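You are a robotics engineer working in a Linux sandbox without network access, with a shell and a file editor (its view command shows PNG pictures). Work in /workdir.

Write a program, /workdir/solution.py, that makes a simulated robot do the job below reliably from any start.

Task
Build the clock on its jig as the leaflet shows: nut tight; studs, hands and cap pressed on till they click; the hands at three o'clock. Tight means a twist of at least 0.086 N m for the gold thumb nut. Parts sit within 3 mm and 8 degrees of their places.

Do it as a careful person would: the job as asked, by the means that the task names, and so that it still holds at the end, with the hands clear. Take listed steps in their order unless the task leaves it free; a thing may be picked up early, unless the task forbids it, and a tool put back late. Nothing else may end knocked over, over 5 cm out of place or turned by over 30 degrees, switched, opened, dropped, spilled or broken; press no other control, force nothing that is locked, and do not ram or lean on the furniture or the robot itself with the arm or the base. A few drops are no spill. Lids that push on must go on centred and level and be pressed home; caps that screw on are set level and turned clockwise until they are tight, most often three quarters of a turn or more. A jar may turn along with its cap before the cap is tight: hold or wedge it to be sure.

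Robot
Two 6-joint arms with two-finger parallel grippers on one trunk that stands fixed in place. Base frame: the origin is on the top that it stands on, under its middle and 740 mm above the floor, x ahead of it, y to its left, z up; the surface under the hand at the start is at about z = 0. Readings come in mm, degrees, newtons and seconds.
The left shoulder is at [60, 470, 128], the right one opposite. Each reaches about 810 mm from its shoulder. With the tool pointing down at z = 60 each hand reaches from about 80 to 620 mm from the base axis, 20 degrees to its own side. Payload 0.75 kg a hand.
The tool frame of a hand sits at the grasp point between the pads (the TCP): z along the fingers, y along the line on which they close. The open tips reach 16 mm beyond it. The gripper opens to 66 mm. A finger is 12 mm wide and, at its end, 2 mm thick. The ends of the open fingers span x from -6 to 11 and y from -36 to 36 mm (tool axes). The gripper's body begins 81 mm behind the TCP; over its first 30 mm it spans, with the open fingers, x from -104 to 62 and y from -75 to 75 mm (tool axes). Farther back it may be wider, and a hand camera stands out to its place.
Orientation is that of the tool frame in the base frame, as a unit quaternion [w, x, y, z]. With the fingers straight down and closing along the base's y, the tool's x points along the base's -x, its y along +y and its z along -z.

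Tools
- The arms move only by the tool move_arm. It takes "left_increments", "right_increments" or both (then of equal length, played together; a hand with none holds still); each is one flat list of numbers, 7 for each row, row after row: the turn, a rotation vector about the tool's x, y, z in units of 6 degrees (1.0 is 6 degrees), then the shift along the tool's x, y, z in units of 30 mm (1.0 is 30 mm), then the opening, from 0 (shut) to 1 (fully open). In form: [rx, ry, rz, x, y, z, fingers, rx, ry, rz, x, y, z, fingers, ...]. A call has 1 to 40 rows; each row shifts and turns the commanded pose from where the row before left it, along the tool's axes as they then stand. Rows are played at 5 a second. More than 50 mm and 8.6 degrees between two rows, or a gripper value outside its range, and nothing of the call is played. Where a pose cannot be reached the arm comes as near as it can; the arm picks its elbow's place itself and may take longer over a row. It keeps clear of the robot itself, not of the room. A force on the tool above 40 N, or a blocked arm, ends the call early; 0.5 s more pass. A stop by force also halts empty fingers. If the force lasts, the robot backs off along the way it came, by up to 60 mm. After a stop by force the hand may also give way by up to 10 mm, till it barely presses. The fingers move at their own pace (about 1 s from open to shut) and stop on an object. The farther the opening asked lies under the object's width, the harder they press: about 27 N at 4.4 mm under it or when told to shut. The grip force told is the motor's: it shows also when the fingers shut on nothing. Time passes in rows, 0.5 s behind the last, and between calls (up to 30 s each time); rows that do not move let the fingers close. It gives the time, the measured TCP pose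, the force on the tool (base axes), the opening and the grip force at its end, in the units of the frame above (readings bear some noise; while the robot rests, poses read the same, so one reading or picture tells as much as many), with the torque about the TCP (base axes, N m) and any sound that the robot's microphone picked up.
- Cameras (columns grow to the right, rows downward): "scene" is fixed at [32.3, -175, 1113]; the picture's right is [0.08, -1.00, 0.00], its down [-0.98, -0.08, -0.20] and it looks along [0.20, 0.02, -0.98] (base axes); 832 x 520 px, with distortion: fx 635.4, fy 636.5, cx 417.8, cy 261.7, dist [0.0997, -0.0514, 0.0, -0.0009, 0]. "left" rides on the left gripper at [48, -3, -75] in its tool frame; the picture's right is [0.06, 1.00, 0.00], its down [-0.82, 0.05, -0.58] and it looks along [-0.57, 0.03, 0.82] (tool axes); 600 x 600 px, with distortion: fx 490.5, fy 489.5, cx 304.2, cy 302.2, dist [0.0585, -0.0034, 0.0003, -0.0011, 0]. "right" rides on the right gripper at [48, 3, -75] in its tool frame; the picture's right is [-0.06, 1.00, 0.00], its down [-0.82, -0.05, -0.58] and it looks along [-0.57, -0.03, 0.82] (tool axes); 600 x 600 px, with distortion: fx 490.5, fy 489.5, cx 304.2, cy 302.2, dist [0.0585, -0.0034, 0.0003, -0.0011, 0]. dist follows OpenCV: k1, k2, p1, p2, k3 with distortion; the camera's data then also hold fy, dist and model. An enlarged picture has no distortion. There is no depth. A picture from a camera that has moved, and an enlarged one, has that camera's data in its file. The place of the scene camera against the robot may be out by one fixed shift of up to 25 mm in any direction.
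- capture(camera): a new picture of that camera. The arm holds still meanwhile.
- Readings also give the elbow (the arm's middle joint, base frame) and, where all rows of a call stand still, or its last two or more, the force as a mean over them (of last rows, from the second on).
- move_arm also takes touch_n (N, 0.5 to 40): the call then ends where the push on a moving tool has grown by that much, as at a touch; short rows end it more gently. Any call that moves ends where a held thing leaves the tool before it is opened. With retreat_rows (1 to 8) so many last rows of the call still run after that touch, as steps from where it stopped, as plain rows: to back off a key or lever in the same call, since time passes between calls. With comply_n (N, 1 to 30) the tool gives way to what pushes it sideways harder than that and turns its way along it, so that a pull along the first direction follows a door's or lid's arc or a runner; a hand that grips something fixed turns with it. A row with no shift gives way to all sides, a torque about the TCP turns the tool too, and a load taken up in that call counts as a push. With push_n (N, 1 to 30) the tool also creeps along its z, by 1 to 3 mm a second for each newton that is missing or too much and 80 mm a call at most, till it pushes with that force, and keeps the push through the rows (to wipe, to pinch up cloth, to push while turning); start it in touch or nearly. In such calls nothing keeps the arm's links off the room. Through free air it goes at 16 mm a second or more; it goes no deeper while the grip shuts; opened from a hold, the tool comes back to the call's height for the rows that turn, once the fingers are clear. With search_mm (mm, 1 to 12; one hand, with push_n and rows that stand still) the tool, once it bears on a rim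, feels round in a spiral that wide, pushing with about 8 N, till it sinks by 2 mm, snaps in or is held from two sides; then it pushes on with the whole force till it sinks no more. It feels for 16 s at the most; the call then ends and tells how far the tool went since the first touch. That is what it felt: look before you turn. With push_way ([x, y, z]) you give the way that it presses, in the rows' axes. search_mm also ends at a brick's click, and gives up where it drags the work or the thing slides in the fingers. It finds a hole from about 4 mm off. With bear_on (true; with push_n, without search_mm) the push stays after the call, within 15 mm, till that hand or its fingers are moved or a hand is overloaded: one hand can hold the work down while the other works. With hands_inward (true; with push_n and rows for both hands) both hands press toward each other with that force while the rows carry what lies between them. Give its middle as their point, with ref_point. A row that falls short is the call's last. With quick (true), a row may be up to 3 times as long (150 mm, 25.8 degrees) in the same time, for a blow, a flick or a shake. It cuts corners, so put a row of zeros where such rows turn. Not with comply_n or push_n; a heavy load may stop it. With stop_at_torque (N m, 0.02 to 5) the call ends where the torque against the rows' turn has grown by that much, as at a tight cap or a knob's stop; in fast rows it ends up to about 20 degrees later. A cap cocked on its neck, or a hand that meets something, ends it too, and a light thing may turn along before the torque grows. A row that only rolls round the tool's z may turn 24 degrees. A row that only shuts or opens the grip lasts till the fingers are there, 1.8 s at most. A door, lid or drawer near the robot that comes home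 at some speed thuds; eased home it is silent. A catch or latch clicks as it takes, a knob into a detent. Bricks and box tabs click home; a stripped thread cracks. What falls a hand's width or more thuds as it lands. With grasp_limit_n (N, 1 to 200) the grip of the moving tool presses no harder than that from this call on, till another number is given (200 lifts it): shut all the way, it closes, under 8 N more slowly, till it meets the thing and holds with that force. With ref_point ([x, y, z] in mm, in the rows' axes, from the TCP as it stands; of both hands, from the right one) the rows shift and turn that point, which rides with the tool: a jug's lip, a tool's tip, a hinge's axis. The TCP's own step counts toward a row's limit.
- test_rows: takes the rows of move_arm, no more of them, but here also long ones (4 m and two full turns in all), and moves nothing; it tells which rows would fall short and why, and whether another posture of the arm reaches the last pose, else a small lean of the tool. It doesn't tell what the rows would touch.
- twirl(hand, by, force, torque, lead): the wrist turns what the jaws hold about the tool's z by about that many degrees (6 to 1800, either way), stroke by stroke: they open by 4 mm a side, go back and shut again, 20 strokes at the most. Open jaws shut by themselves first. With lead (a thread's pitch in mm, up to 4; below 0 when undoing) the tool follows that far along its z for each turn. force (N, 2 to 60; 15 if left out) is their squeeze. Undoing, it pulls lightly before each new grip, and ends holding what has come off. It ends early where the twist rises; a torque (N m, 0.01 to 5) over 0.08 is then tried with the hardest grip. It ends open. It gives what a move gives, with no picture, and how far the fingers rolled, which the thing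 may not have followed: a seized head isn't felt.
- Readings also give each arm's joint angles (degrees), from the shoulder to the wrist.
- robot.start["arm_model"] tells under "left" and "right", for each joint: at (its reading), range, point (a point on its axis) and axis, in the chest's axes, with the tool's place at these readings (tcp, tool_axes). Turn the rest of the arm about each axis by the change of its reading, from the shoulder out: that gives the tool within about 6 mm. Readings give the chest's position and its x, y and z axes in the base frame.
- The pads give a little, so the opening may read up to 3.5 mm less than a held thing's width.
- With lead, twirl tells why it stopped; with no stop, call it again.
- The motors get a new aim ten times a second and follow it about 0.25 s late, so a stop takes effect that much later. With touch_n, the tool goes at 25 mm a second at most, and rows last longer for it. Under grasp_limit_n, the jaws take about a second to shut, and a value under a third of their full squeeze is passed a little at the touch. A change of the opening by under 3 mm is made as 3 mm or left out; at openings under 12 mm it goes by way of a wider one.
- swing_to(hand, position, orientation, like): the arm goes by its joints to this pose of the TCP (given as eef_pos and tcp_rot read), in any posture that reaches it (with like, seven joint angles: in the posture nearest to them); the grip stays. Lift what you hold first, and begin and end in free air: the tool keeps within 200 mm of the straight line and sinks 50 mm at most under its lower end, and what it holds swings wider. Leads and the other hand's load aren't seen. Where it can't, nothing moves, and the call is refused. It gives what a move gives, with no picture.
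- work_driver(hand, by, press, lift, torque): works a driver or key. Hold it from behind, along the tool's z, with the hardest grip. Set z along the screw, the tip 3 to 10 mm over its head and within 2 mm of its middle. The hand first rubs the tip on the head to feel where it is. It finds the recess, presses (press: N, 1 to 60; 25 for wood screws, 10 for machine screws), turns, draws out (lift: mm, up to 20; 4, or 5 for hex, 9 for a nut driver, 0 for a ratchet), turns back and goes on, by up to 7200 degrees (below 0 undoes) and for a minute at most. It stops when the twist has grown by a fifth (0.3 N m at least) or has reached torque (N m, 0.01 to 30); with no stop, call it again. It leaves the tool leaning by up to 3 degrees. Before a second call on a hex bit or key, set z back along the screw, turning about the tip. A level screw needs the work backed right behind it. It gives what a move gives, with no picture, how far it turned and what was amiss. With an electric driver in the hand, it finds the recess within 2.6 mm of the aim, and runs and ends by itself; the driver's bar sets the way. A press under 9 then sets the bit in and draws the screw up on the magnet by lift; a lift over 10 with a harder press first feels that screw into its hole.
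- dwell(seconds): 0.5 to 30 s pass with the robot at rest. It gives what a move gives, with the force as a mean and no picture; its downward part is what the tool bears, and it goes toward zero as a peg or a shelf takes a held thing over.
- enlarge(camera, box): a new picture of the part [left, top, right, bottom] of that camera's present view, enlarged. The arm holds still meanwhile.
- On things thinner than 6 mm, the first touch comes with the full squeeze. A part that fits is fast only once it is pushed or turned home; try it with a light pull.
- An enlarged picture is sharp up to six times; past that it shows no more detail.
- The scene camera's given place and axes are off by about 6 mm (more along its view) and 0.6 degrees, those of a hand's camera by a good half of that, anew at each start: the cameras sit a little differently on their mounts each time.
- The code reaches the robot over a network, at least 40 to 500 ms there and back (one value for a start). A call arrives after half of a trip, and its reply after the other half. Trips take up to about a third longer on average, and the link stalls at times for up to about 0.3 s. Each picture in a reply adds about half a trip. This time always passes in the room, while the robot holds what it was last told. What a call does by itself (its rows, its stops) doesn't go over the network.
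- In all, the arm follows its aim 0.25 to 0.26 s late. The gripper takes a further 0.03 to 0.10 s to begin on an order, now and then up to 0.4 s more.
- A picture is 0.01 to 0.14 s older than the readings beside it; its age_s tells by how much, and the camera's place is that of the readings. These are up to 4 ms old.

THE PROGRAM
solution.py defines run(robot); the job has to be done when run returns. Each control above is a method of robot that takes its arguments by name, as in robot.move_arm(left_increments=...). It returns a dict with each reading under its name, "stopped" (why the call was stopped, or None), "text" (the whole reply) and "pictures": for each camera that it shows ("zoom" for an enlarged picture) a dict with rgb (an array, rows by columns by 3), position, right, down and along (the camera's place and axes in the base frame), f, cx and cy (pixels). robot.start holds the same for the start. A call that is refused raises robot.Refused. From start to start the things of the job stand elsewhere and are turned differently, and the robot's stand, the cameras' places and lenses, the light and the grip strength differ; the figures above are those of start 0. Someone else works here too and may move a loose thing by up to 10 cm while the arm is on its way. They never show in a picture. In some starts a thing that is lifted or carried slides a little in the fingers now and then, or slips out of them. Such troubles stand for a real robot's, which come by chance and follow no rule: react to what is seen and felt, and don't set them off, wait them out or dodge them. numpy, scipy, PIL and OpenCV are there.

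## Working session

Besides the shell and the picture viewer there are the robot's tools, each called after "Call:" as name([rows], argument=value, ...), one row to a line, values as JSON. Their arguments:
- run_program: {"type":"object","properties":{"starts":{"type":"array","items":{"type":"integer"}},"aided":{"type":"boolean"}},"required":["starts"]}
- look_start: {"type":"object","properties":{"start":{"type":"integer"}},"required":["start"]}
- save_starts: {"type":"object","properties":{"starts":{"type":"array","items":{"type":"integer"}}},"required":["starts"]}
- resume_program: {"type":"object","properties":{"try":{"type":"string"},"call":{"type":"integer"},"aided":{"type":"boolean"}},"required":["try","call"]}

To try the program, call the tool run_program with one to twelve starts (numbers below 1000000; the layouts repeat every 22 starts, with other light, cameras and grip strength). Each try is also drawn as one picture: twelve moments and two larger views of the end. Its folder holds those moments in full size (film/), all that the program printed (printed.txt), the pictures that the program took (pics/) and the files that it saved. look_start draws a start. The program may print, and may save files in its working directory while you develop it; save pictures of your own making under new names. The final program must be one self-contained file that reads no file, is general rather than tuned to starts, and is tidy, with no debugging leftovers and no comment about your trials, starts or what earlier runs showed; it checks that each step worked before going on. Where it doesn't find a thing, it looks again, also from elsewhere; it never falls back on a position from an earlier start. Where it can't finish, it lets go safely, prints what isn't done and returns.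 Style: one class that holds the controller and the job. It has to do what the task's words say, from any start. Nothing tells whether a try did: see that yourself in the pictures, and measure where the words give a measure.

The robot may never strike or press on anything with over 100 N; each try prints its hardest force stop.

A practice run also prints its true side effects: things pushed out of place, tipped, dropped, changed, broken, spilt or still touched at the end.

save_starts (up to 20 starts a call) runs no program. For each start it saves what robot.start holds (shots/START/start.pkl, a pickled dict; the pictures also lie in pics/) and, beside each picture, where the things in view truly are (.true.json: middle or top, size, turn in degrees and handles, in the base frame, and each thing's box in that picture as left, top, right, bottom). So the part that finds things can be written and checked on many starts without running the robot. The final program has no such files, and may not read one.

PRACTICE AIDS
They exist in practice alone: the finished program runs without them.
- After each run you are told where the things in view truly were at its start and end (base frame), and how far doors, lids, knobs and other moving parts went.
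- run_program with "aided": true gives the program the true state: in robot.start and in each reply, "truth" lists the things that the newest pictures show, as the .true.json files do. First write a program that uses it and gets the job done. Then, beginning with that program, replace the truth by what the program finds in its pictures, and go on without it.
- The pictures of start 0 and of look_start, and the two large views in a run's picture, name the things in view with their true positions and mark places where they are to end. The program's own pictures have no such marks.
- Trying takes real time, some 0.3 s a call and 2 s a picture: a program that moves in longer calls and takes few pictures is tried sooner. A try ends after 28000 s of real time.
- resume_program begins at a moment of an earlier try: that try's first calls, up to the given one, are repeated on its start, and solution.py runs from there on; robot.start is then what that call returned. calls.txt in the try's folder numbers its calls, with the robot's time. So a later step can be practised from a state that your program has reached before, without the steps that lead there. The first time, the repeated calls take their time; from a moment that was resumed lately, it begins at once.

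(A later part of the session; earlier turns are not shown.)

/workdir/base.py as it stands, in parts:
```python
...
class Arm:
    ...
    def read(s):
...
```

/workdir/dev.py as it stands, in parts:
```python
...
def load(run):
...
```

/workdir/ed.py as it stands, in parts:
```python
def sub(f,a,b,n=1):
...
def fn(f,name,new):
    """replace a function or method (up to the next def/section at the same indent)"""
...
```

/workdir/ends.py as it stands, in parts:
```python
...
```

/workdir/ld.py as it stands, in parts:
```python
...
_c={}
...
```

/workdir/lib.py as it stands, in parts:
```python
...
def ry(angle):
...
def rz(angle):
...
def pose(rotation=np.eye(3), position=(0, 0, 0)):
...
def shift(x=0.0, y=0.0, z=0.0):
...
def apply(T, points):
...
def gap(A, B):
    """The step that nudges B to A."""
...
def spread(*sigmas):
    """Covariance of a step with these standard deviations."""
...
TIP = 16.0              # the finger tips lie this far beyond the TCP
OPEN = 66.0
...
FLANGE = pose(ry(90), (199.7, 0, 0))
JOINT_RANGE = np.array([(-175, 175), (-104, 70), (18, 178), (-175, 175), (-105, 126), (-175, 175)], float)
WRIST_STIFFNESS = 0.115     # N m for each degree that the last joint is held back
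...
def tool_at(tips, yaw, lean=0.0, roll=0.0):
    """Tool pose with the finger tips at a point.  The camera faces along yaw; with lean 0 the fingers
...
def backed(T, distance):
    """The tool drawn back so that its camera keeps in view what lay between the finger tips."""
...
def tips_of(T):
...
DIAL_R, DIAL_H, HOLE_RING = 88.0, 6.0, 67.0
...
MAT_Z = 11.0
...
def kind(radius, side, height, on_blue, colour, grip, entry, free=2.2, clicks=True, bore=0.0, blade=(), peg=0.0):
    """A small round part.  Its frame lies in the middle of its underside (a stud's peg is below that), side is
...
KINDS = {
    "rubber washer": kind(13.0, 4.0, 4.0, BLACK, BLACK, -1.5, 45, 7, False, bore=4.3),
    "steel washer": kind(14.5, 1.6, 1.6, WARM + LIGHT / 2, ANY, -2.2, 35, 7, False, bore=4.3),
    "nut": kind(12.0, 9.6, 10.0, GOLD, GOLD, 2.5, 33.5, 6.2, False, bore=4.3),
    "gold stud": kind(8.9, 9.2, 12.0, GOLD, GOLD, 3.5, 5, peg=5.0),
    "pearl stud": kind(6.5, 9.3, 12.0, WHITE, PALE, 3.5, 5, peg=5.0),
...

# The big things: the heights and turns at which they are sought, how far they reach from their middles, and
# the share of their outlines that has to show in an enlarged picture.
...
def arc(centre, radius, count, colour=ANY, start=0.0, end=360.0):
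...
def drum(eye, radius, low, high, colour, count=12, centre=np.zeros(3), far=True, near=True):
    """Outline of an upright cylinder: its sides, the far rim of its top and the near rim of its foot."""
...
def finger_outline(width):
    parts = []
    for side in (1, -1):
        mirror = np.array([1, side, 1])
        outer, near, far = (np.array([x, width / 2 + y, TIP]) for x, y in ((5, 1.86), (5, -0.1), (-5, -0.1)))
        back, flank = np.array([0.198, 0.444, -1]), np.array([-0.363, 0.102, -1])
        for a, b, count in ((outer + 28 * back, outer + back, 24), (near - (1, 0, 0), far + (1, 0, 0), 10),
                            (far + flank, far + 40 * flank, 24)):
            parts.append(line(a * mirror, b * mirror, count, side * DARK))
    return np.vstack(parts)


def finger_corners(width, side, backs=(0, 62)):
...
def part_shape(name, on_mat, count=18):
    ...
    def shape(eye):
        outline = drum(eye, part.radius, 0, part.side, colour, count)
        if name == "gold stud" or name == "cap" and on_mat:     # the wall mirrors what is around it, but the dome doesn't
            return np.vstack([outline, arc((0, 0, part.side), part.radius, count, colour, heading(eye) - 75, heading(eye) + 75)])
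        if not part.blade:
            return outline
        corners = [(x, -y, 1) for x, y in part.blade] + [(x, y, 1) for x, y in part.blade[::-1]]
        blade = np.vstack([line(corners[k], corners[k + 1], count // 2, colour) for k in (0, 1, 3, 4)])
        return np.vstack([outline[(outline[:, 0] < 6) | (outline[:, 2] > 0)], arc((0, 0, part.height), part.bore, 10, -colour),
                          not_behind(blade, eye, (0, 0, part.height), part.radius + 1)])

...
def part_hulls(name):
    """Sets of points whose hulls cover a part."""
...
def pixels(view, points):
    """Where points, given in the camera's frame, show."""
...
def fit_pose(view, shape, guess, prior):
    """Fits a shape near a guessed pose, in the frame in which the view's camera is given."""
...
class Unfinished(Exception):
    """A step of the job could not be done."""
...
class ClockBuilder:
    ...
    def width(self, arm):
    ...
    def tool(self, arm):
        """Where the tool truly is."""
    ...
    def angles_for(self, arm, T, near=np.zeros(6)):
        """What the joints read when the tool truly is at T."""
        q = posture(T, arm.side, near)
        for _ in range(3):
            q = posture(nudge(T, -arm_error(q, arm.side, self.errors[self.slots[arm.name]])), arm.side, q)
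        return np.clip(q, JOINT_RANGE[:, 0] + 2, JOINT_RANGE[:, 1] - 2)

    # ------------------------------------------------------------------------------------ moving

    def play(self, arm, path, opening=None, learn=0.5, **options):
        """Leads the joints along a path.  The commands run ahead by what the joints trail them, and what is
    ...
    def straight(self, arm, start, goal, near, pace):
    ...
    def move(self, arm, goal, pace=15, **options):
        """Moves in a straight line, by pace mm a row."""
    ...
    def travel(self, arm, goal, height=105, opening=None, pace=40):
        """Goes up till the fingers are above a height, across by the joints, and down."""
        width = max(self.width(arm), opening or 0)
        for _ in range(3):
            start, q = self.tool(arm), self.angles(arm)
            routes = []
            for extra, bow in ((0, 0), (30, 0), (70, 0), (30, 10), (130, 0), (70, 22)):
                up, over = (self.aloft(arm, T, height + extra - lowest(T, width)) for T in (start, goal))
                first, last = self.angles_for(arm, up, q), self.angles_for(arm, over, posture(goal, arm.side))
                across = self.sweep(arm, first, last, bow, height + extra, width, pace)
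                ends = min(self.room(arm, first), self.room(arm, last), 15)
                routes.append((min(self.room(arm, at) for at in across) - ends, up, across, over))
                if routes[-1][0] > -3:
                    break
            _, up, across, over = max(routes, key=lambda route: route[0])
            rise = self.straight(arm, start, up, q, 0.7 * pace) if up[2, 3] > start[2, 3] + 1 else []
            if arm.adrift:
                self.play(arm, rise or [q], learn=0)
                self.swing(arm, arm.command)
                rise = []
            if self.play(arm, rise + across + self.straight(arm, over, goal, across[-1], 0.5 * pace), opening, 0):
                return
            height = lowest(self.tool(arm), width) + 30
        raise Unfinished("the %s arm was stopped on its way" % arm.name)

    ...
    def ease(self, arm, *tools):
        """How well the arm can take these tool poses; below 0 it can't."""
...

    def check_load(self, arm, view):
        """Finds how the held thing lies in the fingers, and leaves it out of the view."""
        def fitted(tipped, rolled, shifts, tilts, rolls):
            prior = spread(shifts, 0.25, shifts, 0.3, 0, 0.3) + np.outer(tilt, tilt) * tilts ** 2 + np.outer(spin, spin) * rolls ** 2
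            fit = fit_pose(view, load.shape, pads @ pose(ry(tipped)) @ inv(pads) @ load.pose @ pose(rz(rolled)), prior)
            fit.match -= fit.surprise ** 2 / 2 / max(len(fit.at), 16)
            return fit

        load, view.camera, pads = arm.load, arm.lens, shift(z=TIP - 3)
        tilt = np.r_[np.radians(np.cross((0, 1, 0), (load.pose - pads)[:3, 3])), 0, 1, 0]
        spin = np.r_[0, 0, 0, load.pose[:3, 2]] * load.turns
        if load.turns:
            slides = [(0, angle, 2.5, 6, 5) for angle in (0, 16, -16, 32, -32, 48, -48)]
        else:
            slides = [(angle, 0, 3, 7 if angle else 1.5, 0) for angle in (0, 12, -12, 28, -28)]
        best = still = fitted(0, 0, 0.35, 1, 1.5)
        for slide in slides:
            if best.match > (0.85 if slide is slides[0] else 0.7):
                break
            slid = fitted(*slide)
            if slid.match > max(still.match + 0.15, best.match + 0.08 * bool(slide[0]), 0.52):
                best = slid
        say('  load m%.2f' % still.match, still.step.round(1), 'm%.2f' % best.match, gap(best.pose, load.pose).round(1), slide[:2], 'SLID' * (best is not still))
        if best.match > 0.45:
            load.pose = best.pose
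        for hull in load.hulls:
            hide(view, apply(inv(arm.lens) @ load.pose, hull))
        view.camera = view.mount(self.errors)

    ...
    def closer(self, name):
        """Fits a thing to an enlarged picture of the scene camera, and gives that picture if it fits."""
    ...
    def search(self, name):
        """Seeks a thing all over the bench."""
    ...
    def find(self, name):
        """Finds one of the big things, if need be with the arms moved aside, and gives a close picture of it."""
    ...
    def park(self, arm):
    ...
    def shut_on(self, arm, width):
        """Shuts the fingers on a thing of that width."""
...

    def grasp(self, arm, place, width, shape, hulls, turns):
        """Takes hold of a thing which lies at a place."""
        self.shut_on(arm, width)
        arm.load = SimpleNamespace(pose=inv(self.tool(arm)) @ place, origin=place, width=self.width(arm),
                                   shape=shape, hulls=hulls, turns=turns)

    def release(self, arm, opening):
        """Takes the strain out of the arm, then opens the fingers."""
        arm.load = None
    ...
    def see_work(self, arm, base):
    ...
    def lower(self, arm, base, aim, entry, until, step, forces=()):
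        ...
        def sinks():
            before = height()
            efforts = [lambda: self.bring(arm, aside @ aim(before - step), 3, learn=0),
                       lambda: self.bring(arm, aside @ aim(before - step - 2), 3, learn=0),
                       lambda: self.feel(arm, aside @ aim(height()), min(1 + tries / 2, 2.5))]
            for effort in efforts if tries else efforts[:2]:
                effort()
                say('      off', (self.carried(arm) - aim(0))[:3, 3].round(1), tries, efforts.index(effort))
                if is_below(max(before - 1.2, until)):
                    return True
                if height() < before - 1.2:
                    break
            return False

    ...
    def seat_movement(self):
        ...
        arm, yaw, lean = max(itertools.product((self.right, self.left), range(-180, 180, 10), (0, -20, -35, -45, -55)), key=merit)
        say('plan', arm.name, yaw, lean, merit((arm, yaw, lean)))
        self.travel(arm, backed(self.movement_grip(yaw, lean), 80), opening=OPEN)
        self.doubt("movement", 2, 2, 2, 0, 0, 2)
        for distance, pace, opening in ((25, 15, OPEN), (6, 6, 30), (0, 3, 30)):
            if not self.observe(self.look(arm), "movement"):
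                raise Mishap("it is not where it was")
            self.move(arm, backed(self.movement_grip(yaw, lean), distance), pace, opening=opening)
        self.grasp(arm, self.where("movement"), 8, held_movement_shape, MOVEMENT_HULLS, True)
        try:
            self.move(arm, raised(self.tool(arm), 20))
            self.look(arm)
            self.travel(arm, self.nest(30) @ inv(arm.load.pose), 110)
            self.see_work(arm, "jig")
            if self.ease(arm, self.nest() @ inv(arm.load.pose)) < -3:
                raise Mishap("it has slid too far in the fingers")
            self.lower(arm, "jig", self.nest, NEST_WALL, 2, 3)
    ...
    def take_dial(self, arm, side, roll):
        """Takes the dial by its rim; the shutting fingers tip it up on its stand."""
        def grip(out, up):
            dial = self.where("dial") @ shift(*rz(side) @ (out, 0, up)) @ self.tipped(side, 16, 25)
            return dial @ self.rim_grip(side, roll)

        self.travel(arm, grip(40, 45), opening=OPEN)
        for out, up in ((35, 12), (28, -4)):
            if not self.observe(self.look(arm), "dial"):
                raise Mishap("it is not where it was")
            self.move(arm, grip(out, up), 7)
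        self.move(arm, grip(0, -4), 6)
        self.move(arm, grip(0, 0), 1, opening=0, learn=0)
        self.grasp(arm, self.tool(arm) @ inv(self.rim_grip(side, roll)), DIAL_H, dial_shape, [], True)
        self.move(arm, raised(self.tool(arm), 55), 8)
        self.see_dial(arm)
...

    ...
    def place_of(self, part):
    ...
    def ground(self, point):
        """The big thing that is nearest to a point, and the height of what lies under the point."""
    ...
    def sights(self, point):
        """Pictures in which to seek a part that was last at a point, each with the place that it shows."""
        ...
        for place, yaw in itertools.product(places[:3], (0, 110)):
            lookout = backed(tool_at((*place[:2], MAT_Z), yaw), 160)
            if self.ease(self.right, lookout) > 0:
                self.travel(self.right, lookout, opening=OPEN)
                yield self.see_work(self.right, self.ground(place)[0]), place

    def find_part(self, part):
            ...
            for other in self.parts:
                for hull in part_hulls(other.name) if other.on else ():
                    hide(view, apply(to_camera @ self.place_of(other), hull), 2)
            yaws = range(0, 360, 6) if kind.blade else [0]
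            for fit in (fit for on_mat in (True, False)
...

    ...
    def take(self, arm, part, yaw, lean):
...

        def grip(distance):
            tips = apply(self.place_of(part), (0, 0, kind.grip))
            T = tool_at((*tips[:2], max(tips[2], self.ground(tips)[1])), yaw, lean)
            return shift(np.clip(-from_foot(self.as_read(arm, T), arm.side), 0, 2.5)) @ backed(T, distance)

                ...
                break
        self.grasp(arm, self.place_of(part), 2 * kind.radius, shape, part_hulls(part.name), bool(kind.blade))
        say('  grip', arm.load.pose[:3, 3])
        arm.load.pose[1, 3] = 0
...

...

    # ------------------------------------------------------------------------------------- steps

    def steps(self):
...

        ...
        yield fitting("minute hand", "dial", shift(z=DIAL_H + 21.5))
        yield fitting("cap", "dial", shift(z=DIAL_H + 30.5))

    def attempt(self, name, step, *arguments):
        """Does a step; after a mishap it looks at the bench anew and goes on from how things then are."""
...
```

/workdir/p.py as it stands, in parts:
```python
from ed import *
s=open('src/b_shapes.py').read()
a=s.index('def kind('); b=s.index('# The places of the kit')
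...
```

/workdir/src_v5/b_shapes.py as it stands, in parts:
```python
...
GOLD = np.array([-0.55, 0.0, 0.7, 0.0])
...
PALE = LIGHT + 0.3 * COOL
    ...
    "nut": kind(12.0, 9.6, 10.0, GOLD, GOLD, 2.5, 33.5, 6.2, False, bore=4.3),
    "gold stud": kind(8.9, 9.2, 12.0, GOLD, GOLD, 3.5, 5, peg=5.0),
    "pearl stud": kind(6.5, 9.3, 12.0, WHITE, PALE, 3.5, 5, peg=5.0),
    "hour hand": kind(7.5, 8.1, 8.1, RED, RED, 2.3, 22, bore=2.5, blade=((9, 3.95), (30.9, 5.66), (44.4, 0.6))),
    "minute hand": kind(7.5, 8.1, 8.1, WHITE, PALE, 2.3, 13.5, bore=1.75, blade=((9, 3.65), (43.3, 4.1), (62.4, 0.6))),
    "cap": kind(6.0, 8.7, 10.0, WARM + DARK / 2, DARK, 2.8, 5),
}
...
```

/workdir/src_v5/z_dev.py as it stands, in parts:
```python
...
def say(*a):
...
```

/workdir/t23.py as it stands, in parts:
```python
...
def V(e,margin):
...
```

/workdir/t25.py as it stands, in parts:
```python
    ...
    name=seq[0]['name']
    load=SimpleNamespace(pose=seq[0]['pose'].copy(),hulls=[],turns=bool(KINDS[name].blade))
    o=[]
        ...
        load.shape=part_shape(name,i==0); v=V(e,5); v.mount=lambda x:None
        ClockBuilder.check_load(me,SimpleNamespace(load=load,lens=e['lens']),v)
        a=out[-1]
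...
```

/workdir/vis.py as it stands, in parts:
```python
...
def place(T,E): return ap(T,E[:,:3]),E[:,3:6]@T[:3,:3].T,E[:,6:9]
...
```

```bash
cd /workdir && cat > e.py <<'E'
from ed import *
fn('c','hide','''
def hide(view, T, hulls, margin=5):
    """Leaves the hulls of some sets of points, whose frame is at T in the camera's frame, out of all later fits."""
    for points in hulls:
        hull = cv2.convexHull(np.round(np.clip(pixels(view, apply(T, points)), -5000, 5000)).astype(np.int32))
        cv2.fillPoly(view.hidden, [hull], 255)
        cv2.polylines(view.hidden, [hull], True, 255, 2 * margin)
''')
sub('d','''        for side in (1, -1):
            hide(view, apply(inv(lens), finger_corners(self.width(arm), side)))
        if arm.load and arm.load.hulls:
            self.check_load(arm, view)
        return view
''','''        fingers = [finger_corners(self.width(arm), side) for side in (1, -1)]
        if arm.load and arm.load.hulls:
            hide(view, inv(lens), fingers, 1)
            self.check_load(arm, view)
        hide(view, inv(lens), fingers)
        return view
''')
sub('e','''                for hull in part_hulls(other.name) if other.on else ():
                    hide(view, apply(to_camera @ self.place_of(other), hull), 2)
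''','''                if other.on:
                    hide(view, to_camera @ self.place_of(other), part_hulls(other.name), 2)
''')
fn('d','check_load','''
    def check_load(self, arm, view):
        """Finds how the held thing lies in the fingers, and leaves it out of the view."""
        def fitted(tipped, rolled, shifts, tilts, rolls):
            prior = spread(shifts, 0.25, shifts, 0.3, 0, 0.3) + np.outer(tilt, tilt) * tilts ** 2 + np.outer(spin, spin) * rolls ** 2
            fit = fit_pose(view, load.shape, pads @ pose(ry(tipped)) @ inv(pads) @ load.pose @ pose(rz(rolled)), prior)
            fit.match -= fit.surprise ** 2 / 3 / max(len(fit.at), 16)
            return fit

        load, view.camera, pads = arm.load, arm.lens, shift(z=TIP - 3)
        tilt = np.r_[np.radians(np.cross((0, 1, 0), (load.pose - pads)[:3, 3])), 0, 1, 0]
        spin = np.r_[0, 0, 0, load.pose[:3, 2]]
        best = still = fitted(0, 0, 0.35, 1, 1.5 * (load.slides is ROLLING))
        for slide in load.slides:
            if best.match > (0.85 if slide is load.slides[0] else 0.72):
                break
            slid = fitted(*slide)
            if slid.match > max(still.match + 0.15, best.match, 0.55):
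                best = slid
        say('  load m%.2f' % still.match, still.step.round(1), 'm%.2f' % best.match, gap(best.pose, load.pose).round(1), slide[:2], 'SLID' * (best is not still))
        if best.match > 0.45:
            load.pose = best.pose
        hide(view, inv(arm.lens) @ load.pose, load.hulls)
        view.camera = view.mount(self.errors)
''')
sub('b','''# The big things: the heights''','''# How a held thing may have slid: first guesses of how far it has tipped about the line of the grip and
# rolled about its own axis, and how unsure its place, its tilt and its roll then are.
SHIFTING = [(0, 0, 1.5, 1.5, 0)]
TIPPING = [(angle, 0, 3, 7, 0) for angle in (0, 20, -20)]
ROLLING = [(0, angle, 2.5, 6, 5) for angle in (0, 16, -16, 32, -32, 48, -48)]

# The big things: the heights''')
sub('b','''        outline = drum(eye, part.radius, 0, part.side, colour, count)
        if name == "gold stud" or name == "cap" and on_mat:     # the wall mirrors what is around it, but the dome doesn't
''','''        if name == "gold stud" and not on_mat:      # its wall mirrors what is around it, but its dome doesn't
            return arc((0, 0, part.side), part.radius, 48, colour)
        outline = drum(eye, part.radius, 0, part.side, colour, count)
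        if name in ("gold stud", "cap") and on_mat:
''')
sub('e','shape, hulls, turns):','shape, hulls, slides):')
sub('e','hulls=hulls, turns=turns)','hulls=hulls, slides=slides)')
sub('e','MOVEMENT_HULLS, True)','MOVEMENT_HULLS, ROLLING)')
sub('e','dial_shape, [], True)','dial_shape, [], [])')
sub('e','part_hulls(part.name), bool(kind.blade))','part_hulls(part.name),\n                   ROLLING if kind.blade else SHIFTING if kind.bore else TIPPING)')
E
python3 e.py && python3 mk.py && sed -i 's/    for side in (1,-1): hide(v,apply(inv(e\[.lens.\]),finger_corners(e\[.width.\],side)),margin)/    hide(v,inv(e["lens"]),[finger_corners(e["width"],side) for side in (1,-1)],margin)/' t23.py && sed -i 's/turns=bool(KINDS\[name\].blade)/slides=lib.ROLLING if KINDS[name].blade else lib.SHIFTING if KINDS[name].bore else lib.TIPPING/; s/V(e,5)/V(e,1)/' t25.py && python3 t25.py loads.pkl | tr -s ' ' | cut -c1-620
```

```text
040_start68 cap 700(0) m0.64 m0.79 [0. 1.8 6. 0. ] => [0. 1.7 5.9 0. ]
040_start71 hour hand 611(0) m0.24 m0.88 [ 1.8 -0.5 -3.4 27.7] => [ 2. -0.7 -3.2 25.5]
040_start72 gold stud 396(1) m0.80 m0.96 [ 0.5 -0.9 0.5 0. ] => [ 0.7 -0.9 0.8 0. ]
040_start78 gold stud 336(0) m0.81 m0.97 [ -2.9 2. -11.6 -0. ] => [ -2.9 2. -11.3 -0. ]
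040_start78 hour hand 606(0) m0.00 m0.89 [ 3.8 0.2 -2.2 22.5] => [ 3.8 0.1 -2.5 22.5]
040_start81 pearl stud 584(1) m0.48 m0.99 [-0. 1.9 -3.4 0. ] => [ 0.3 2.1 -3.2 0. ]
040_start86 pearl stud 463(1) m0.50 m0.67 [ 0.8 -1.4 4.7 -0. ] | 465(2) m0.59 m0.81 [-0.6 1.3 -4.4 0. ] => [0.7 0.1 0.3 0. ]
040_start86 minute hand 651(0) m0.64 m0.86 [ 0.9 -0.8 -0.8 -9.3] => [ 1. -0.9 -0.9 -9.3]
040_start87 hour hand 617(0) m0.14 m0.96 [ 2.5 0.3 -1. 22.9] => [ 2.4 0.2 -1.5 22.9]
042_start101 gold stud 308(1) m0.03 m0.92 [0.6 3.8 0.9 0. ] => [0.8 3.9 0.8 0. ]
042_start101 cap 754(0) m0.66 m0.91 [-0.1 0.6 5.4 0. ] => [-0. 0.4 5.4 0. ]
042_start105 minute hand 729(0) m0.71 m0.99 [-2.1 -0.3 -1.2 0.1] => [-2.1 -0.3 -1.2 0.1]
042_start105 minute hand 746(0) m0.28 m0.28 [-0.6 -0.4 -0.3 -0. ] => [-0.4 -0.5 -0.5 -0.7]
042_start107 gold stud 380(1) m0.56 m0.76 [-1.3 3.5 -5.2 0. ] | 423(7) m0.51 m0.77 [ 1.7 1.7 13.4 -0. ] | 436(8) m0.59 m0.80 [ 0.9 1.2 7.1 -0. ] => [ 2. 6. 15. 0.]
```

```bash
cd /workdir && python3 fits.py 042_start107 3 530 r371:150,20,450,320 r475:200,60,400,260 r496:200,100,400,300 && cp v/a.png v/b.png && python3 fits.py 040_start78 4 300 r336:240,160,360,330 336:240,160,360,330 r338:240,160,360,330 338:240,160,360,330
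```

```text
(no output)
```

View /workdir/v/b.png

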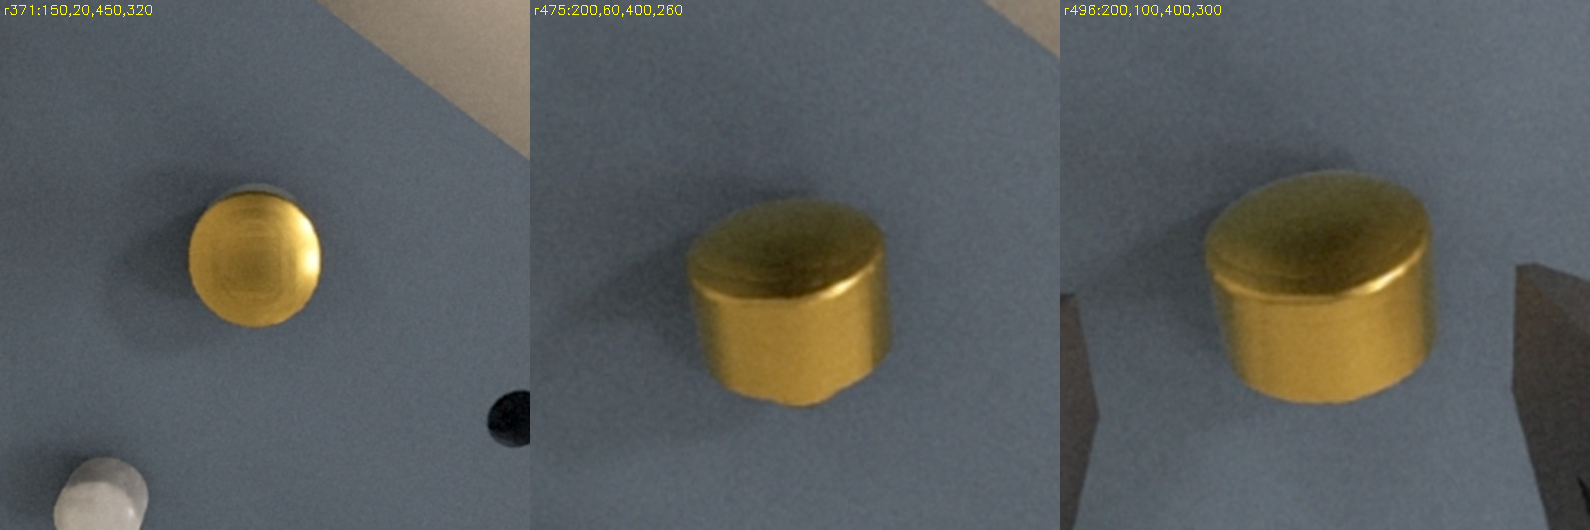

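View /workdir/v/a.png

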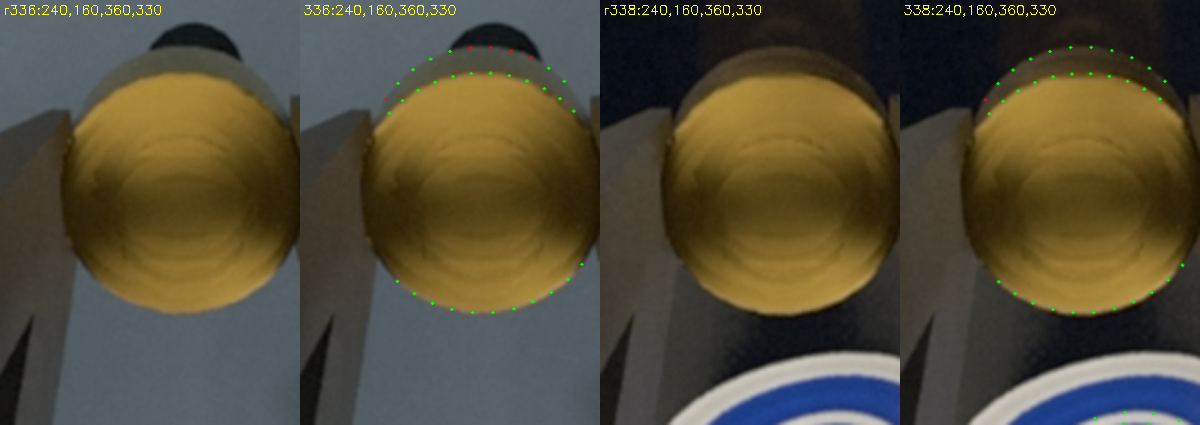

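```bash
cd /workdir && python3 pk.py 040 | cut -c1-200; python3 pk.py 042 | cut -c1-200
```

```text
040_start68 459 pearl stud -0.2,-0.3,6./0 -0.2,-0.3,5.9/0+ 0.2,-0.4,6.5/1 0.1,-0.3,6.3/1+ -1.,-0.9,3.6/1F -0.6,0.,2.9/1 -0.3,0.1,2.7/1+ -1.,-0.3,3.1/1F -0.2,0.,3.2/2 snap 0.2,0.,1.9/2
040_start68 555 pearl stud 0.3,0.5,5.4/0 0.2,0.5,5./0 0.2,0.5,4.8/0+ 0.,0.1,3.6/1 0.,0.2,1.8/1 snap
040_start69 363 gold stud 0.5,0.8,5.2/0 0.6,0.5,4.9/0 0.7,0.4,4.8/0+ -0.1,-0.3,2.9/1 -0.,-0.,1.5/1 snap
040_start69 691 hour hand -0.2,-0.6,20./0 -0.5,-0.2,18.2/0 1.,-0.7,16.6/0 1.,-0.7,16.5/0 1.1,-0.6,16.5/0+ -0.6,0.2,15.7/1 -0.1,-0.6,12.3/1 -0.6,-0.5,10.2/1 0.1,-0.7,8.1/1 -0.7,-0.2,5.8/1 -0.2,-0.,3.4/
040_start69 742 minute hand 1.3,0.1,13.5/0 1.5,0.4,13.3/0+ 0.3,-0.4,12.4/1 0.2,-0.3,10.7/1 0.6,0.,8.3/1 0.8,0.2,8.1/1 0.8,0.2,8.1/1+ -0.5,-0.7,5.2/1F -0.6,-0.5,1.4/1 snap
040_start71 350 gold stud 0.5,0.5,5.3/0 0.5,0.4,5./0+ 0.4,0.1,2.2/1 0.9,0.3,1.5/1 snap
040_start71 618 hour hand 0.2,-0.1,19.7/0 0.7,0.2,15.1/0 0.7,0.3,14./0 0.7,0.1,10.3/0+ 0.8,0.2,8.3/0 0.8,0.2,8.1/0 0.8,0.5,7.9/0+ 0.4,0.3,8./1 0.4,0.2,7.9/1 0.4,0.2,7.8/1+ -1.1,-1.1,3.1/1F -0.1,-0.2,1
040_start71 662 minute hand 0.7,0.3,13./0 0.5,-0.2,9.6/0 0.7,0.2,8.4/0 0.8,0.2,8.4/0+ 0.3,-0.2,8.3/1 0.6,-0.1,8.3/1 0.7,-0.,8.3/1+ -1.3,-1.4,2.9/1F -0.1,-0.6,1.2/1 snap
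040_start71 730 cap 0.7,0.4,5./0 1.2,0.7,4.7/0 1.4,0.9,4.6/0+ 0.7,0.4,4.9/1 0.9,1.,4.6/1 1.3,1.6,4.7/1+ -0.7,-1.8,1.6/1F snap
040_start72 665 minute hand 0.,-0.7,10.3/0 0.4,-0.8,8./0 0.7,-0.5,8./0 0.7,-0.4,7.9/0+ -0.2,-0.6,6./1 -0.4,-0.3,3.1/1 -0.4,-0.4,1.2/1 snap
040_start77 610 hour hand -0.4,-0.7,19.5/0 -1.1,-0.5,16.6/0 -0.4,-0.3,14.3/0 -0.3,-0.2,11.2/0 -0.1,-0.9,9./0 -0.,-0.8,8.1/0 0.,-0.6,8./0+ 0.2,-0.3,8.5/1 0.7,0.3,7.9/1 0.8,0.2,5./1+ 1.,0.6,3.3/1 0.8,0.
040_start78 560 pearl stud 0.4,0.7,4.7/0 0.5,0.8,4.4/0 0.5,0.8,4.3/0+ -0.5,-0.3,2.1/1 snap
040_start79 693 cap -0.7,0.6,4.2/0 -0.2,0.8,3.9/0 0.5,1.4,3.5/0+ 0.4,0.1,2.9/1 1.,0.4,0.9/1 snap
040_start81 414 pearl stud 0.2,0.5,4.7/0 0.2,0.5,4.5/0 0.2,0.4,4.4/0+ -0.4,-0.2,2.6/1 0.3,0.4,1.3/1 snap
040_start81 589 pearl stud 0.3,0.6,6.6/0 0.3,0.3,3.5/0+ 0.4,0.4,3.4/0 0.4,0.4,3.3/0+ 0.4,0.4,6.8/1 0.7,0.1,3.1/1+ 0.6,0.1,3./1 snap 0.6,-0.2,2.2/1+
040_start81 624 hour hand -0.9,-0.3,18.9/0 -0.5,-0.3,15.2/0 -0.4,-0.2,12.2/0 -0.5,-0.3,9.8/0 -0.5,-0.6,8.2/0 0.1,0.4,7.9/0 0.6,0.4,7.7/0+ -0.2,-0.1,8./1 0.2,-0.1,7.4/1 0.3,-0.1,3.5/1+ 0.4,-0.2,1.4/1 s
040_start81 668 minute hand -0.,0.2,12.5/0 0.7,0.8,9.9/0 0.6,1.1,8.6/0 0.6,1.1,8.6/0 0.6,1.1,8.6/0+ -0.5,0.1,8.7/1 -0.2,0.3,8.7/1+ -0.3,-0.2,8.7/1F -0.3,-0.1,8.6/2 -0.1,0.,8.6/2+ -0.2,-0.1,8.6/2F 0.7,
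040_start86 172 nut -0.2,0.5,30.2/0 0.4,1.,26.7/0 0.2,0.9,23.4/0 0.4,0.9,20./0 -0.3,0.2,15.8/0 0.6,0.9,11.5/0 1.2,1.4,10.5/0 1.3,1.6,10.4/0+ 0.1,-0.1,6.9/1 0.2,0.3,4.2/1
040_start86 570 pearl stud -2.8,-2.6,7.3/0 -0.5,-0.3,4.2/1 -0.3,-0.4,1./1 snap
040_start87 346 gold stud 0.8,0.5,4.9/0 0.7,0.4,4.8/0+ 0.3,-0.1,2.9/1 0.2,0.6,1.2/1 snap
040_start87 624 hour hand 0.6,-0.6,19.7/0 0.8,-0.7,16.3/0 0.4,-0.2,13.1/0 1.4,-0.7,9./0 1.4,-0.6,8./0 1.4,-0.6,8./0+ 0.,-0.7,4.8/1 -0.,-0.3,1.7/1 snap
042_start101 352 gold stud -0.3,0.2,10.4/0 0.4,-1.9,7.5/0 -0.3,0.3,5.8/0 0.1,0.2,4.4/0 0.,0.2,4.2/0 -0.1,0.1,4.1/0+ -0.3,-0.1,2.2/1 snap
042_start101 632 pearl stud 0.3,0.3,15.4/0 -1.9,-1.6,7.5/0 -2.7,-2.5,5.2/0 -1.3,-0.2,8.6/1 0.2,0.6,6.2/1 -0.3,-0.1,2.6/1 -0.3,-0.,1.3/1 snap
042_start101 677 hour hand -1.7,-1.6,23.7/0 -2.,-1.8,21.9/0 -0.1,-1.6,17.8/0 -0.3,-1.6,16.9/0 -0.2,-1.6,16.8/0+ -1.2,0.3,18.3/1 -0.6,-0.4,13.6/1 -0.4,-1.,8.4/1 0.2,-0.5,4.2/1 0.2,-0.3,1.3/1 snap
042_start101 761 cap -0.2,0.2,3.7/0 -0.1,0.5,3.7/0+ -0.5,-1.6,5.2/1 -0.2,-0.8,0.8/1 snap
042_start102 390 gold stud 0.7,0.7,4.7/0 0.7,0.6,4.6/0 0.4,0.6,4.4/0+ 0.1,0.3,3.2/1 0.3,0.3,1.6/1 snap
042_start104 657 minute hand -0.2,0.,12.8/0 0.,0.,9.8/0 0.1,0.,8.1/0 0.1,0.,8.1/0 0.2,0.1,8./0+ 0.,-0.5,8./1 0.,-0.4,7.9/1 0.,-0.4,7.9/1+ 0.1,0.4,4.6/1F 0.,0.2,2.8/1 0.,0.5,0.9/1 snap
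042_start105 462 pearl stud 1.1,-0.6,6.6/0 1.4,-0.3,6.5/0+ 0.5,-0.7,4.7/1 -0.1,-0.5,1.9/1 snap
042_start107 388 gold stud -0.2,0.1,8.5/0 -0.6,0.5,8./0+ -0.1,-0.1,5.1/1 -0.2,0.,5.1/1+ -0.4,-0.2,5.2/1F -1.2,0.9,4.6/2 -1.5,1.,4.4/2 -1.7,1.4,4.4/2+ -3.2,1.7,3.4/2F 0.3,0.7,6.8/3 0.3,0.8,6.8/3+ -1.5,
042_start88 321 gold stud 0.6,0.4,4.7/0 0.5,0.5,4.5/0 0.5,0.3,4.4/0+ -0.1,-0.4,2.7/1 0.3,-0.2,1.5/1 snap
042_start88 354 gold stud 0.6,0.7,4.7/0 0.7,0.6,4.5/0 0.7,0.6,4.4/0+ -0.1,-0.5,3.7/1 -0.4,-0.3,1.7/1 snap
042_start92 682 minute hand 0.2,0.2,12.6/0 0.4,0.5,9.6/0 1.,0.1,8./0 1.,0.1,7.9/0 1.1,0.2,7.9/0+ 0.2,0.4,5./1 0.3,0.1,1./1 snap
042_start95 395 gold stud 0.5,0.3,4.5/0 0.4,0.3,4.4/0 0.3,0.3,4.3/0+ 0.1,-0.1,5./1 0.5,0.2,1.7/1+ snap
```

```bash
cd /workdir && cat > e.py <<'E'
from ed import *
fn('d','check_load','''
    def check_load(self, arm, view):
        """Finds how the held thing lies in the fingers, and leaves it out of the view."""
        def fitted(roll, shifts, tilts, rolls):
            prior = spread(shifts, 0.25, shifts, 0.3, 0, 0.3) + np.outer(tilt, tilt) * tilts ** 2 + np.outer(spin, spin) * rolls ** 2
            fit = fit_pose(view, load.shape, load.pose @ pose(rz(roll)), prior)
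            fit.match -= fit.surprise ** 2 / 3 / max(len(fit.at), 16)
            return fit

        load, view.camera = arm.load, arm.lens
        tilt = np.r_[np.radians(np.cross((0, 1, 0), load.pose[:3, 3] - (0, 0, TIP - 3))), 0, 1, 0]
        spin = np.r_[0, 0, 0, load.pose[:3, 2]] * load.turns
        best = still = fitted(0, 0.35, 0.7, 1.5)
        for roll in (0, 16, -16, 32, -32, 48, -48) if load.turns else (0,):
            if best.match > (0.72 if roll else 0.85):
                break
            slid = fitted(roll, 3, 6 if load.turns else 1.5, 5)
            if slid.match > max(still.match + 0.15, best.match, 0.55):
                best = slid
        say('  load m%.2f' % still.match, still.step.round(1), 'm%.2f' % best.match, gap(best.pose, load.pose).round(1), roll, 'SLID' * (best is not still))
        if best.match > 0.45:
            load.pose = best.pose
        hide(view, inv(arm.lens) @ load.pose, load.hulls)
        view.camera = view.mount(self.errors)
''')
s=open('src/b_shapes.py').read(); a=s.index('# How a held thing may'); b=s.index('# The big things: the heights'); open('src/b_shapes.py','w').write(s[:a]+s[b:])
fn('e','grasp','''
    def grasp(self, arm, place, width, shape, hulls, turns):
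        """Takes hold of a thing which lies at a place."""
        self.shut_on(arm, width)
        held = inv(self.tool(arm)) @ place
        arm.load = SimpleNamespace(pose=held, depth=held[2, 3], origin=place, width=self.width(arm),
                                   shape=shape, hulls=hulls, turns=turns)
''')
sub('e','MOVEMENT_HULLS, ROLLING)','MOVEMENT_HULLS, True)')
sub('e','dial_shape, [], [])','dial_shape, [], True)')
sub('e','part_hulls(part.name),\n                   ROLLING if kind.blade else SHIFTING if kind.bore else TIPPING)','part_hulls(part.name), bool(kind.blade))')
sub('e','''            for effort in efforts if tries else efforts[:2]:
''','''            firm = arm.load.turns or arm.load.pose[2, 3] < arm.load.depth + 2     # else rubbing would tip it over
            for effort in efforts if tries and firm else efforts[:2]:
''')
sub('b','GOLD, GOLD, 3.5, 5','GOLD, GOLD, 2.2, 5')
sub('b','WHITE, PALE, 3.5, 5','WHITE, PALE, 2.2, 5')
sub('b','DARK, 2.8, 5)','DARK, 2.2, 5)')
sub('e','max(tips[2], self.ground(tips)[1])), yaw, lean)','max(tips[2], self.ground(tips)[1] + abs(lean) / 9)), yaw, lean)')
sub('e','''        for _ in range(3):
            self.move(arm, grip(0), 3)
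            if norm((tips_of(self.tool(arm)) - tips_of(grip(0))) * (1, 1, 1.3)) < 1.3:
                break
''','''        for slack in (0, 0.3, 0.6, 1, 2):
            self.move(arm, grip(0), 3)
            off = apply(inv(grip(0)), tips_of(self.tool(arm))) - (0, 0, TIP)
            if norm(off * (1, 0.7, 0)) > 1.5 + slack:
                self.move(arm, grip(7), 3)
            elif off[2] > -0.7 - slack:
                break
''')
sub('d','''            if self.play(arm, rise + across + self.straight(arm, over, goal, across[-1], 0.5 * pace), opening, 0):
                return
''','''            if self.play(arm, rise + across + self.straight(arm, over, goal, across[-1], 0.5 * pace), opening, 0):
                arm.adrift = norm(gap(self.tool(arm), goal)[:3]) > 4.5
                return
''')
sub('a','(-104, 70)','(-42, 70)')
E
python3 e.py && python3 mk.py && sed -i 's/slides=lib.ROLLING if.*TIPPING/turns=bool(KINDS[name].blade)/' t25.py && python3 t25.py loads.pkl | tr -s ' ' | cut -c1-420; grep -h "travel/" runs/04[02]_*/out.txt | python3 -c "
import sys,re,numpy as np
e=np.array([np.linalg.norm([float(x) for x in re.search(r'err \[([^\]]*)\]',l).group(1).split()]) for l in sys.stdin]); print(len(e),np.percentile(e,[50,90,95,98,99]),(e>4.5).mean())"
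```

```text
040_start68 steel washer 139(0) m0.82 m0.99 [-1.1 1. 1.2 0. ] => [-0.9 0.9 1.2 0. ]
040_start71 hour hand 611(0) m0.22 m0.90 [ 1.9 -0.6 -3.5 27.7] => [ 2. -0.7 -3.4 25.4]
040_start72 gold stud 396(1) m0.80 m0.96 [ 0.4 -0.8 0.1 0. ] => [ 0.6 -0.8 0.3 0. ]
040_start78 hour hand 606(0) m0.00 m0.90 [ 3.8 0.2 -2.3 22.5] => [ 3.8 0.1 -2.4 22.5]
040_start79 steel washer 138(0) m0.83 m0.99 [-0.8 1.2 1.2 0. ] => [-0.7 1. 1.2 0. ]
040_start81 nut 170(1) m0.69 m0.85 [-0.3 0.5 0.2 -0. ] => [-0.4 0.8 0.3 0. ]
040_start81 pearl stud 584(1) m0.46 m0.98 [-0.6 3.5 -0.5 0. ] => [-0.3 3.7 -0.5 -0. ]
040_start85 steel washer 142(1) m0.62 m0.88 [ 0.8 -0.8 -1. -0. ] => [ 0.4 -0.5 0.1 0. ]
040_start86 minute hand 651(0) m0.71 m0.86 [ 0.9 -0.9 -0.8 -9.3] => [ 1. -0.9 -0.9 -9.3]
040_start87 hour hand 617(0) m0.14 m0.97 [ 2.5 0.3 -1. 22.9] => [ 2.4 0.2 -1.3 22.9]
042_start101 gold stud 308(1) m0.03 m0.91 [0.3 4.3 0.3 0. ] => [0.5 4.3 0.2 0. ]
042_start101 cap 754(0) m0.66 m0.82 [-0.2 0.6 4.2 0. ] => [-0. 0.3 4.3 0. ]
042_start102 steel washer 145(1) m0.76 m0.92 [ 0.7 -0.6 -1. -0. ] => [ 0.6 -0.2 -0.3 -0. ]
042_start105 minute hand 729(0) m0.67 m1.00 [-2.1 -0.3 -1.1 0.1] => [-2.1 -0.3 -1.1 0.1]
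042_start105 minute hand 746(0) m0.25 m0.25 [-0.6 -0.4 -0.1 -0. ] => [-0.4 -0.5 -0.3 -0.6]
042_start89 steel washer 147(1) m0.63 m0.80 [ 0.7 -0.7 -0.9 0. ] => [ 0.3 -0.3 0. 0. ]
1284 [2.19203072 4.13448373 4.97599017 6.21952929 7.34677034] 0.07242990654205607
```

```bash
cd /workdir && cat > t27.py <<'E'
from t26 import *
for run,call in (('042_start107',378),('042_start101',306),('042_start104',540),('040_start81',582)):
  seq=[s for s in S if s[0]['run']==run and s[0]['call']==call][0]; n=seq[0]['name']; print(run,n)
  for i,e in enumerate(seq[:3]):
    v=V(e,1); P=seq[0]['pose']; c=apply(P,(0,0,9)); tilt=np.r_[np.radians(np.cross((0,1,0),P[:3,3]-c)),0,1,0]
    o=[]
    for sh,sy,st in ((.35,.25,.7),(3,.25,1.5),(3,1,1.5),(3,1,8)):
        f=fit_pose(v,part_shape(n,False),P,spread(sh,sy,sh,.3,0,.3)+np.outer(tilt,tilt)*st**2); o.append('m%.2f s%.1f %s'%(f.match,f.surprise,f.step[[0,1,2,4]].round(1)))
    print(e['call'],e['width'],' | '.join(o))
E
python3 t27.py
```

```text
042_start107 gold stud
378 16.2 m0.93 s0.4 [ 0.1 -0.   0.1  0.1] | m0.93 s0.3 [ 0.2 -0.   0.   0.4] | m0.93 s0.2 [ 0.1 -0.   0.1  0.3] | m0.96 s0.4 [ 0.8  0.  -0.7  2.4]
380 16.5 m0.73 s3.9 [1.2 0.  0.7 0.2] | m0.77 s1.0 [ 0.2  0.2  2.2 -0.2] | m0.77 s1.0 [-0.1  0.3  2.7 -0.1] | m0.81 s1.4 [-1.2  0.2  3.6 -4.8]
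382 16.5 m0.71 s3.8 [1.1 0.2 0.8 0.5] | m0.84 s1.2 [-0.   0.2  2.6 -0.2] | m0.87 s1.0 [-0.   0.3  2.7 -0.2] | m0.78 s1.5 [-1.3  0.2  3.7 -4.9]
042_start101 gold stud
306 16.1 m0.97 s0.7 [ 0.2 -0.1  0.1 -0. ] | m0.97 s0.3 [ 0.2 -0.1  0.   0.1] | m0.97 s0.1 [ 0.2 -0.1  0.1  0. ] | m0.97 s0.1 [ 0.2 -0.1  0.1  0. ]
308 16.4 m0.03 s0.2 [-0. -0. -0.  0.] | m0.94 s1.5 [ 0.5 -0.1  4.3  0.2] | m0.94 s1.5 [ 0.5 -0.1  4.3  0.2] | m0.94 s1.3 [ 0.8 -0.1  3.9  0.8]
310 16.4 m0.03 s0.4 [ 0.1  0.1  0.  -0. ] | m0.90 s1.5 [ 0.5 -0.1  4.3  0.2] | m0.90 s1.5 [ 0.5 -0.1  4.3  0.1] | m0.90 s1.4 [ 0.6 -0.1  4.2  0.5]
042_start104 pearl stud
540 11.6 m0.75 s0.4 [ 0.1 -0.  -0.   0.1] | m0.74 s0.1 [ 0.3 -0.  -0.3  0.1] | m0.74 s0.1 [ 0.3  0.  -0.3  0.1] | m0.77 s0.2 [ 0.2 -0.  -0.1  1.1]
542 11.6 m1.00 s3.4 [ 0.9  0.1  0.8 -0. ] | m1.00 s0.7 [ 0.3  0.   2.  -0.1] | m1.00 s0.7 [ 0.3  0.   2.  -0.1] | m1.00 s0.6 [ 0.4  0.   1.5 -1.7]
544 11.6 m1.00 s3.4 [ 0.9  0.1  0.8 -0. ] | m1.00 s0.7 [ 0.3  0.   1.9 -0.1] | m1.00 s0.7 [ 0.3  0.   1.9 -0.1] | m1.00 s0.6 [ 0.4  0.   1.5 -1.7]
040_start81 pearl stud
582 11.5 m0.52 s1.0 [ 0.3 -0.   0.1  0.2] | m0.52 s0.2 [ 0.3 -0.   0.4 -0. ] | m0.52 s0.2 [ 0.3 -0.   0.4 -0. ] | m0.52 s0.2 [ 0.2 -0.   0.4 -0.4]
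584 11.5 m0.52 s2.9 [1.  0.1 0.4 0.5] | m1.00 s1.3 [-0.2 -0.   3.6 -0.5] | m1.00 s1.3 [-0.2 -0.   3.6 -0.5] | m1.00 s0.9 [ 0.3  0.   2.1 -3.2]
586 11.5 m0.48 s2.9 [1.  0.1 0.4 0.5] | m0.95 s1.2 [-0.2 -0.   3.5 -0.5] | m0.95 s1.2 [-0.2 -0.   3.5 -0.4] | m1.00 s0.9 [ 0.3  0.   2.2 -2.9]
```

```bash
cd /workdir && cat > e.py <<'E'
from ed import *
sub('d','fit.surprise ** 2 / 3 /','fit.surprise ** 2 / 2 /')
sub('e','''            lookout = backed(tool_at((*place[:2], MAT_Z), yaw), 160)
            if self.ease(self.right, lookout) > 0:
                self.travel(self.right, lookout, opening=OPEN)
                yield self.see_work(self.right, self.ground(place)[0]), place
''','''            lookouts = [backed(tool_at((*place[:2], MAT_Z), yaw), distance) for distance in (160, 100)]
            for lookout in [T for T in lookouts if self.ease(self.right, T) > 5][:1]:
                self.travel(self.right, lookout, opening=OPEN)
                yield self.see_work(self.right, self.ground(place)[0]), place
''')
E
python3 e.py && python3 mk.py && python3 ends.py 042
```

```text
(no output)
```

View /workdir/v/a.png

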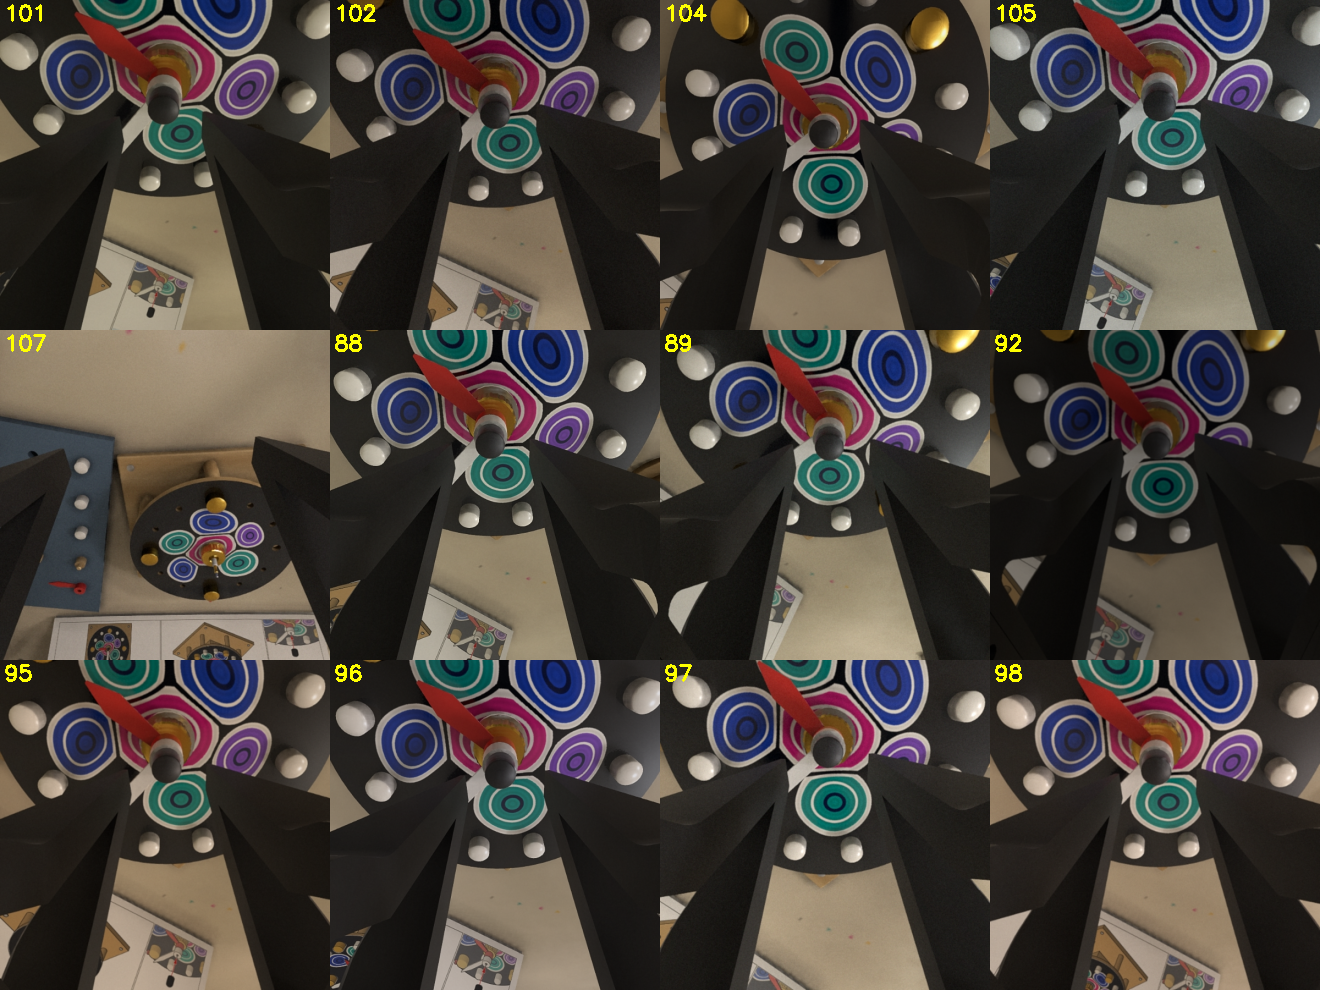

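```bash
cd /workdir && cat > e.py <<'E'
from ed import *
sub('e','''    # ------------------------------------------------------------------------------------- steps
''','''    def check_time(self):
        """Checks with the arms out of the way that the hands of the finished clock have not been turned."""
        self.park(self.right)
        view = self.closer("dial") or self.find("dial")
        for hand in (part for part in self.parts if KINDS[part.name].blade):
            fit = fit_pose(view, part_shape(hand.name, False), self.place_of(hand), spread(0.7, 0.7, 1, 0, 0, 6))
            say('TIME', hand.name, 'm%.2f' % fit.match, fit.step.round(1))
            if fit.match > 0.5 and abs(fit.step[5]) > 8:
                self.built.remove(hand.name)
                raise Unfinished("the %s has been turned by %.0f degrees" % (hand.name, fit.step[5]))

    # ------------------------------------------------------------------------------------- steps
''')
sub('e','''shift(z=DIAL_H + 30.5))
''','''shift(z=DIAL_H + 30.5))
        yield "last look", self.check_time
''')
E
python3 e.py && python3 mk.py && cat sm.sh
```

```text
#!/bin/bash
# sm.sh RUN : one line per start
for d in runs/$1_*; do f=$d/out.txt
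echo "$(basename $d) snaps $(grep -c 'heard: .*snap' $f) pops $(grep -c 'heard: .*pop' $f) other[$(grep -o 'heard: [^]]*' $f | grep -v 'snap' | tr '\n' ' ')] pressed $(grep -c PRESSED $f) feel $(grep -c 'first touch' $f) slid $(grep -c SLID $f) wider $(grep -c WIDER $f) mis $(grep -c MISHAP $f) | $(grep -E 'LEFT (hour|minute|cap)' $f | sed 's/  */ /g; s/\[ /[/g' | awk '{print substr($3,1,1), $(NF-6), $(NF-3), $NF}' | tr -d ']' | tr '\n' ';')"
done
```

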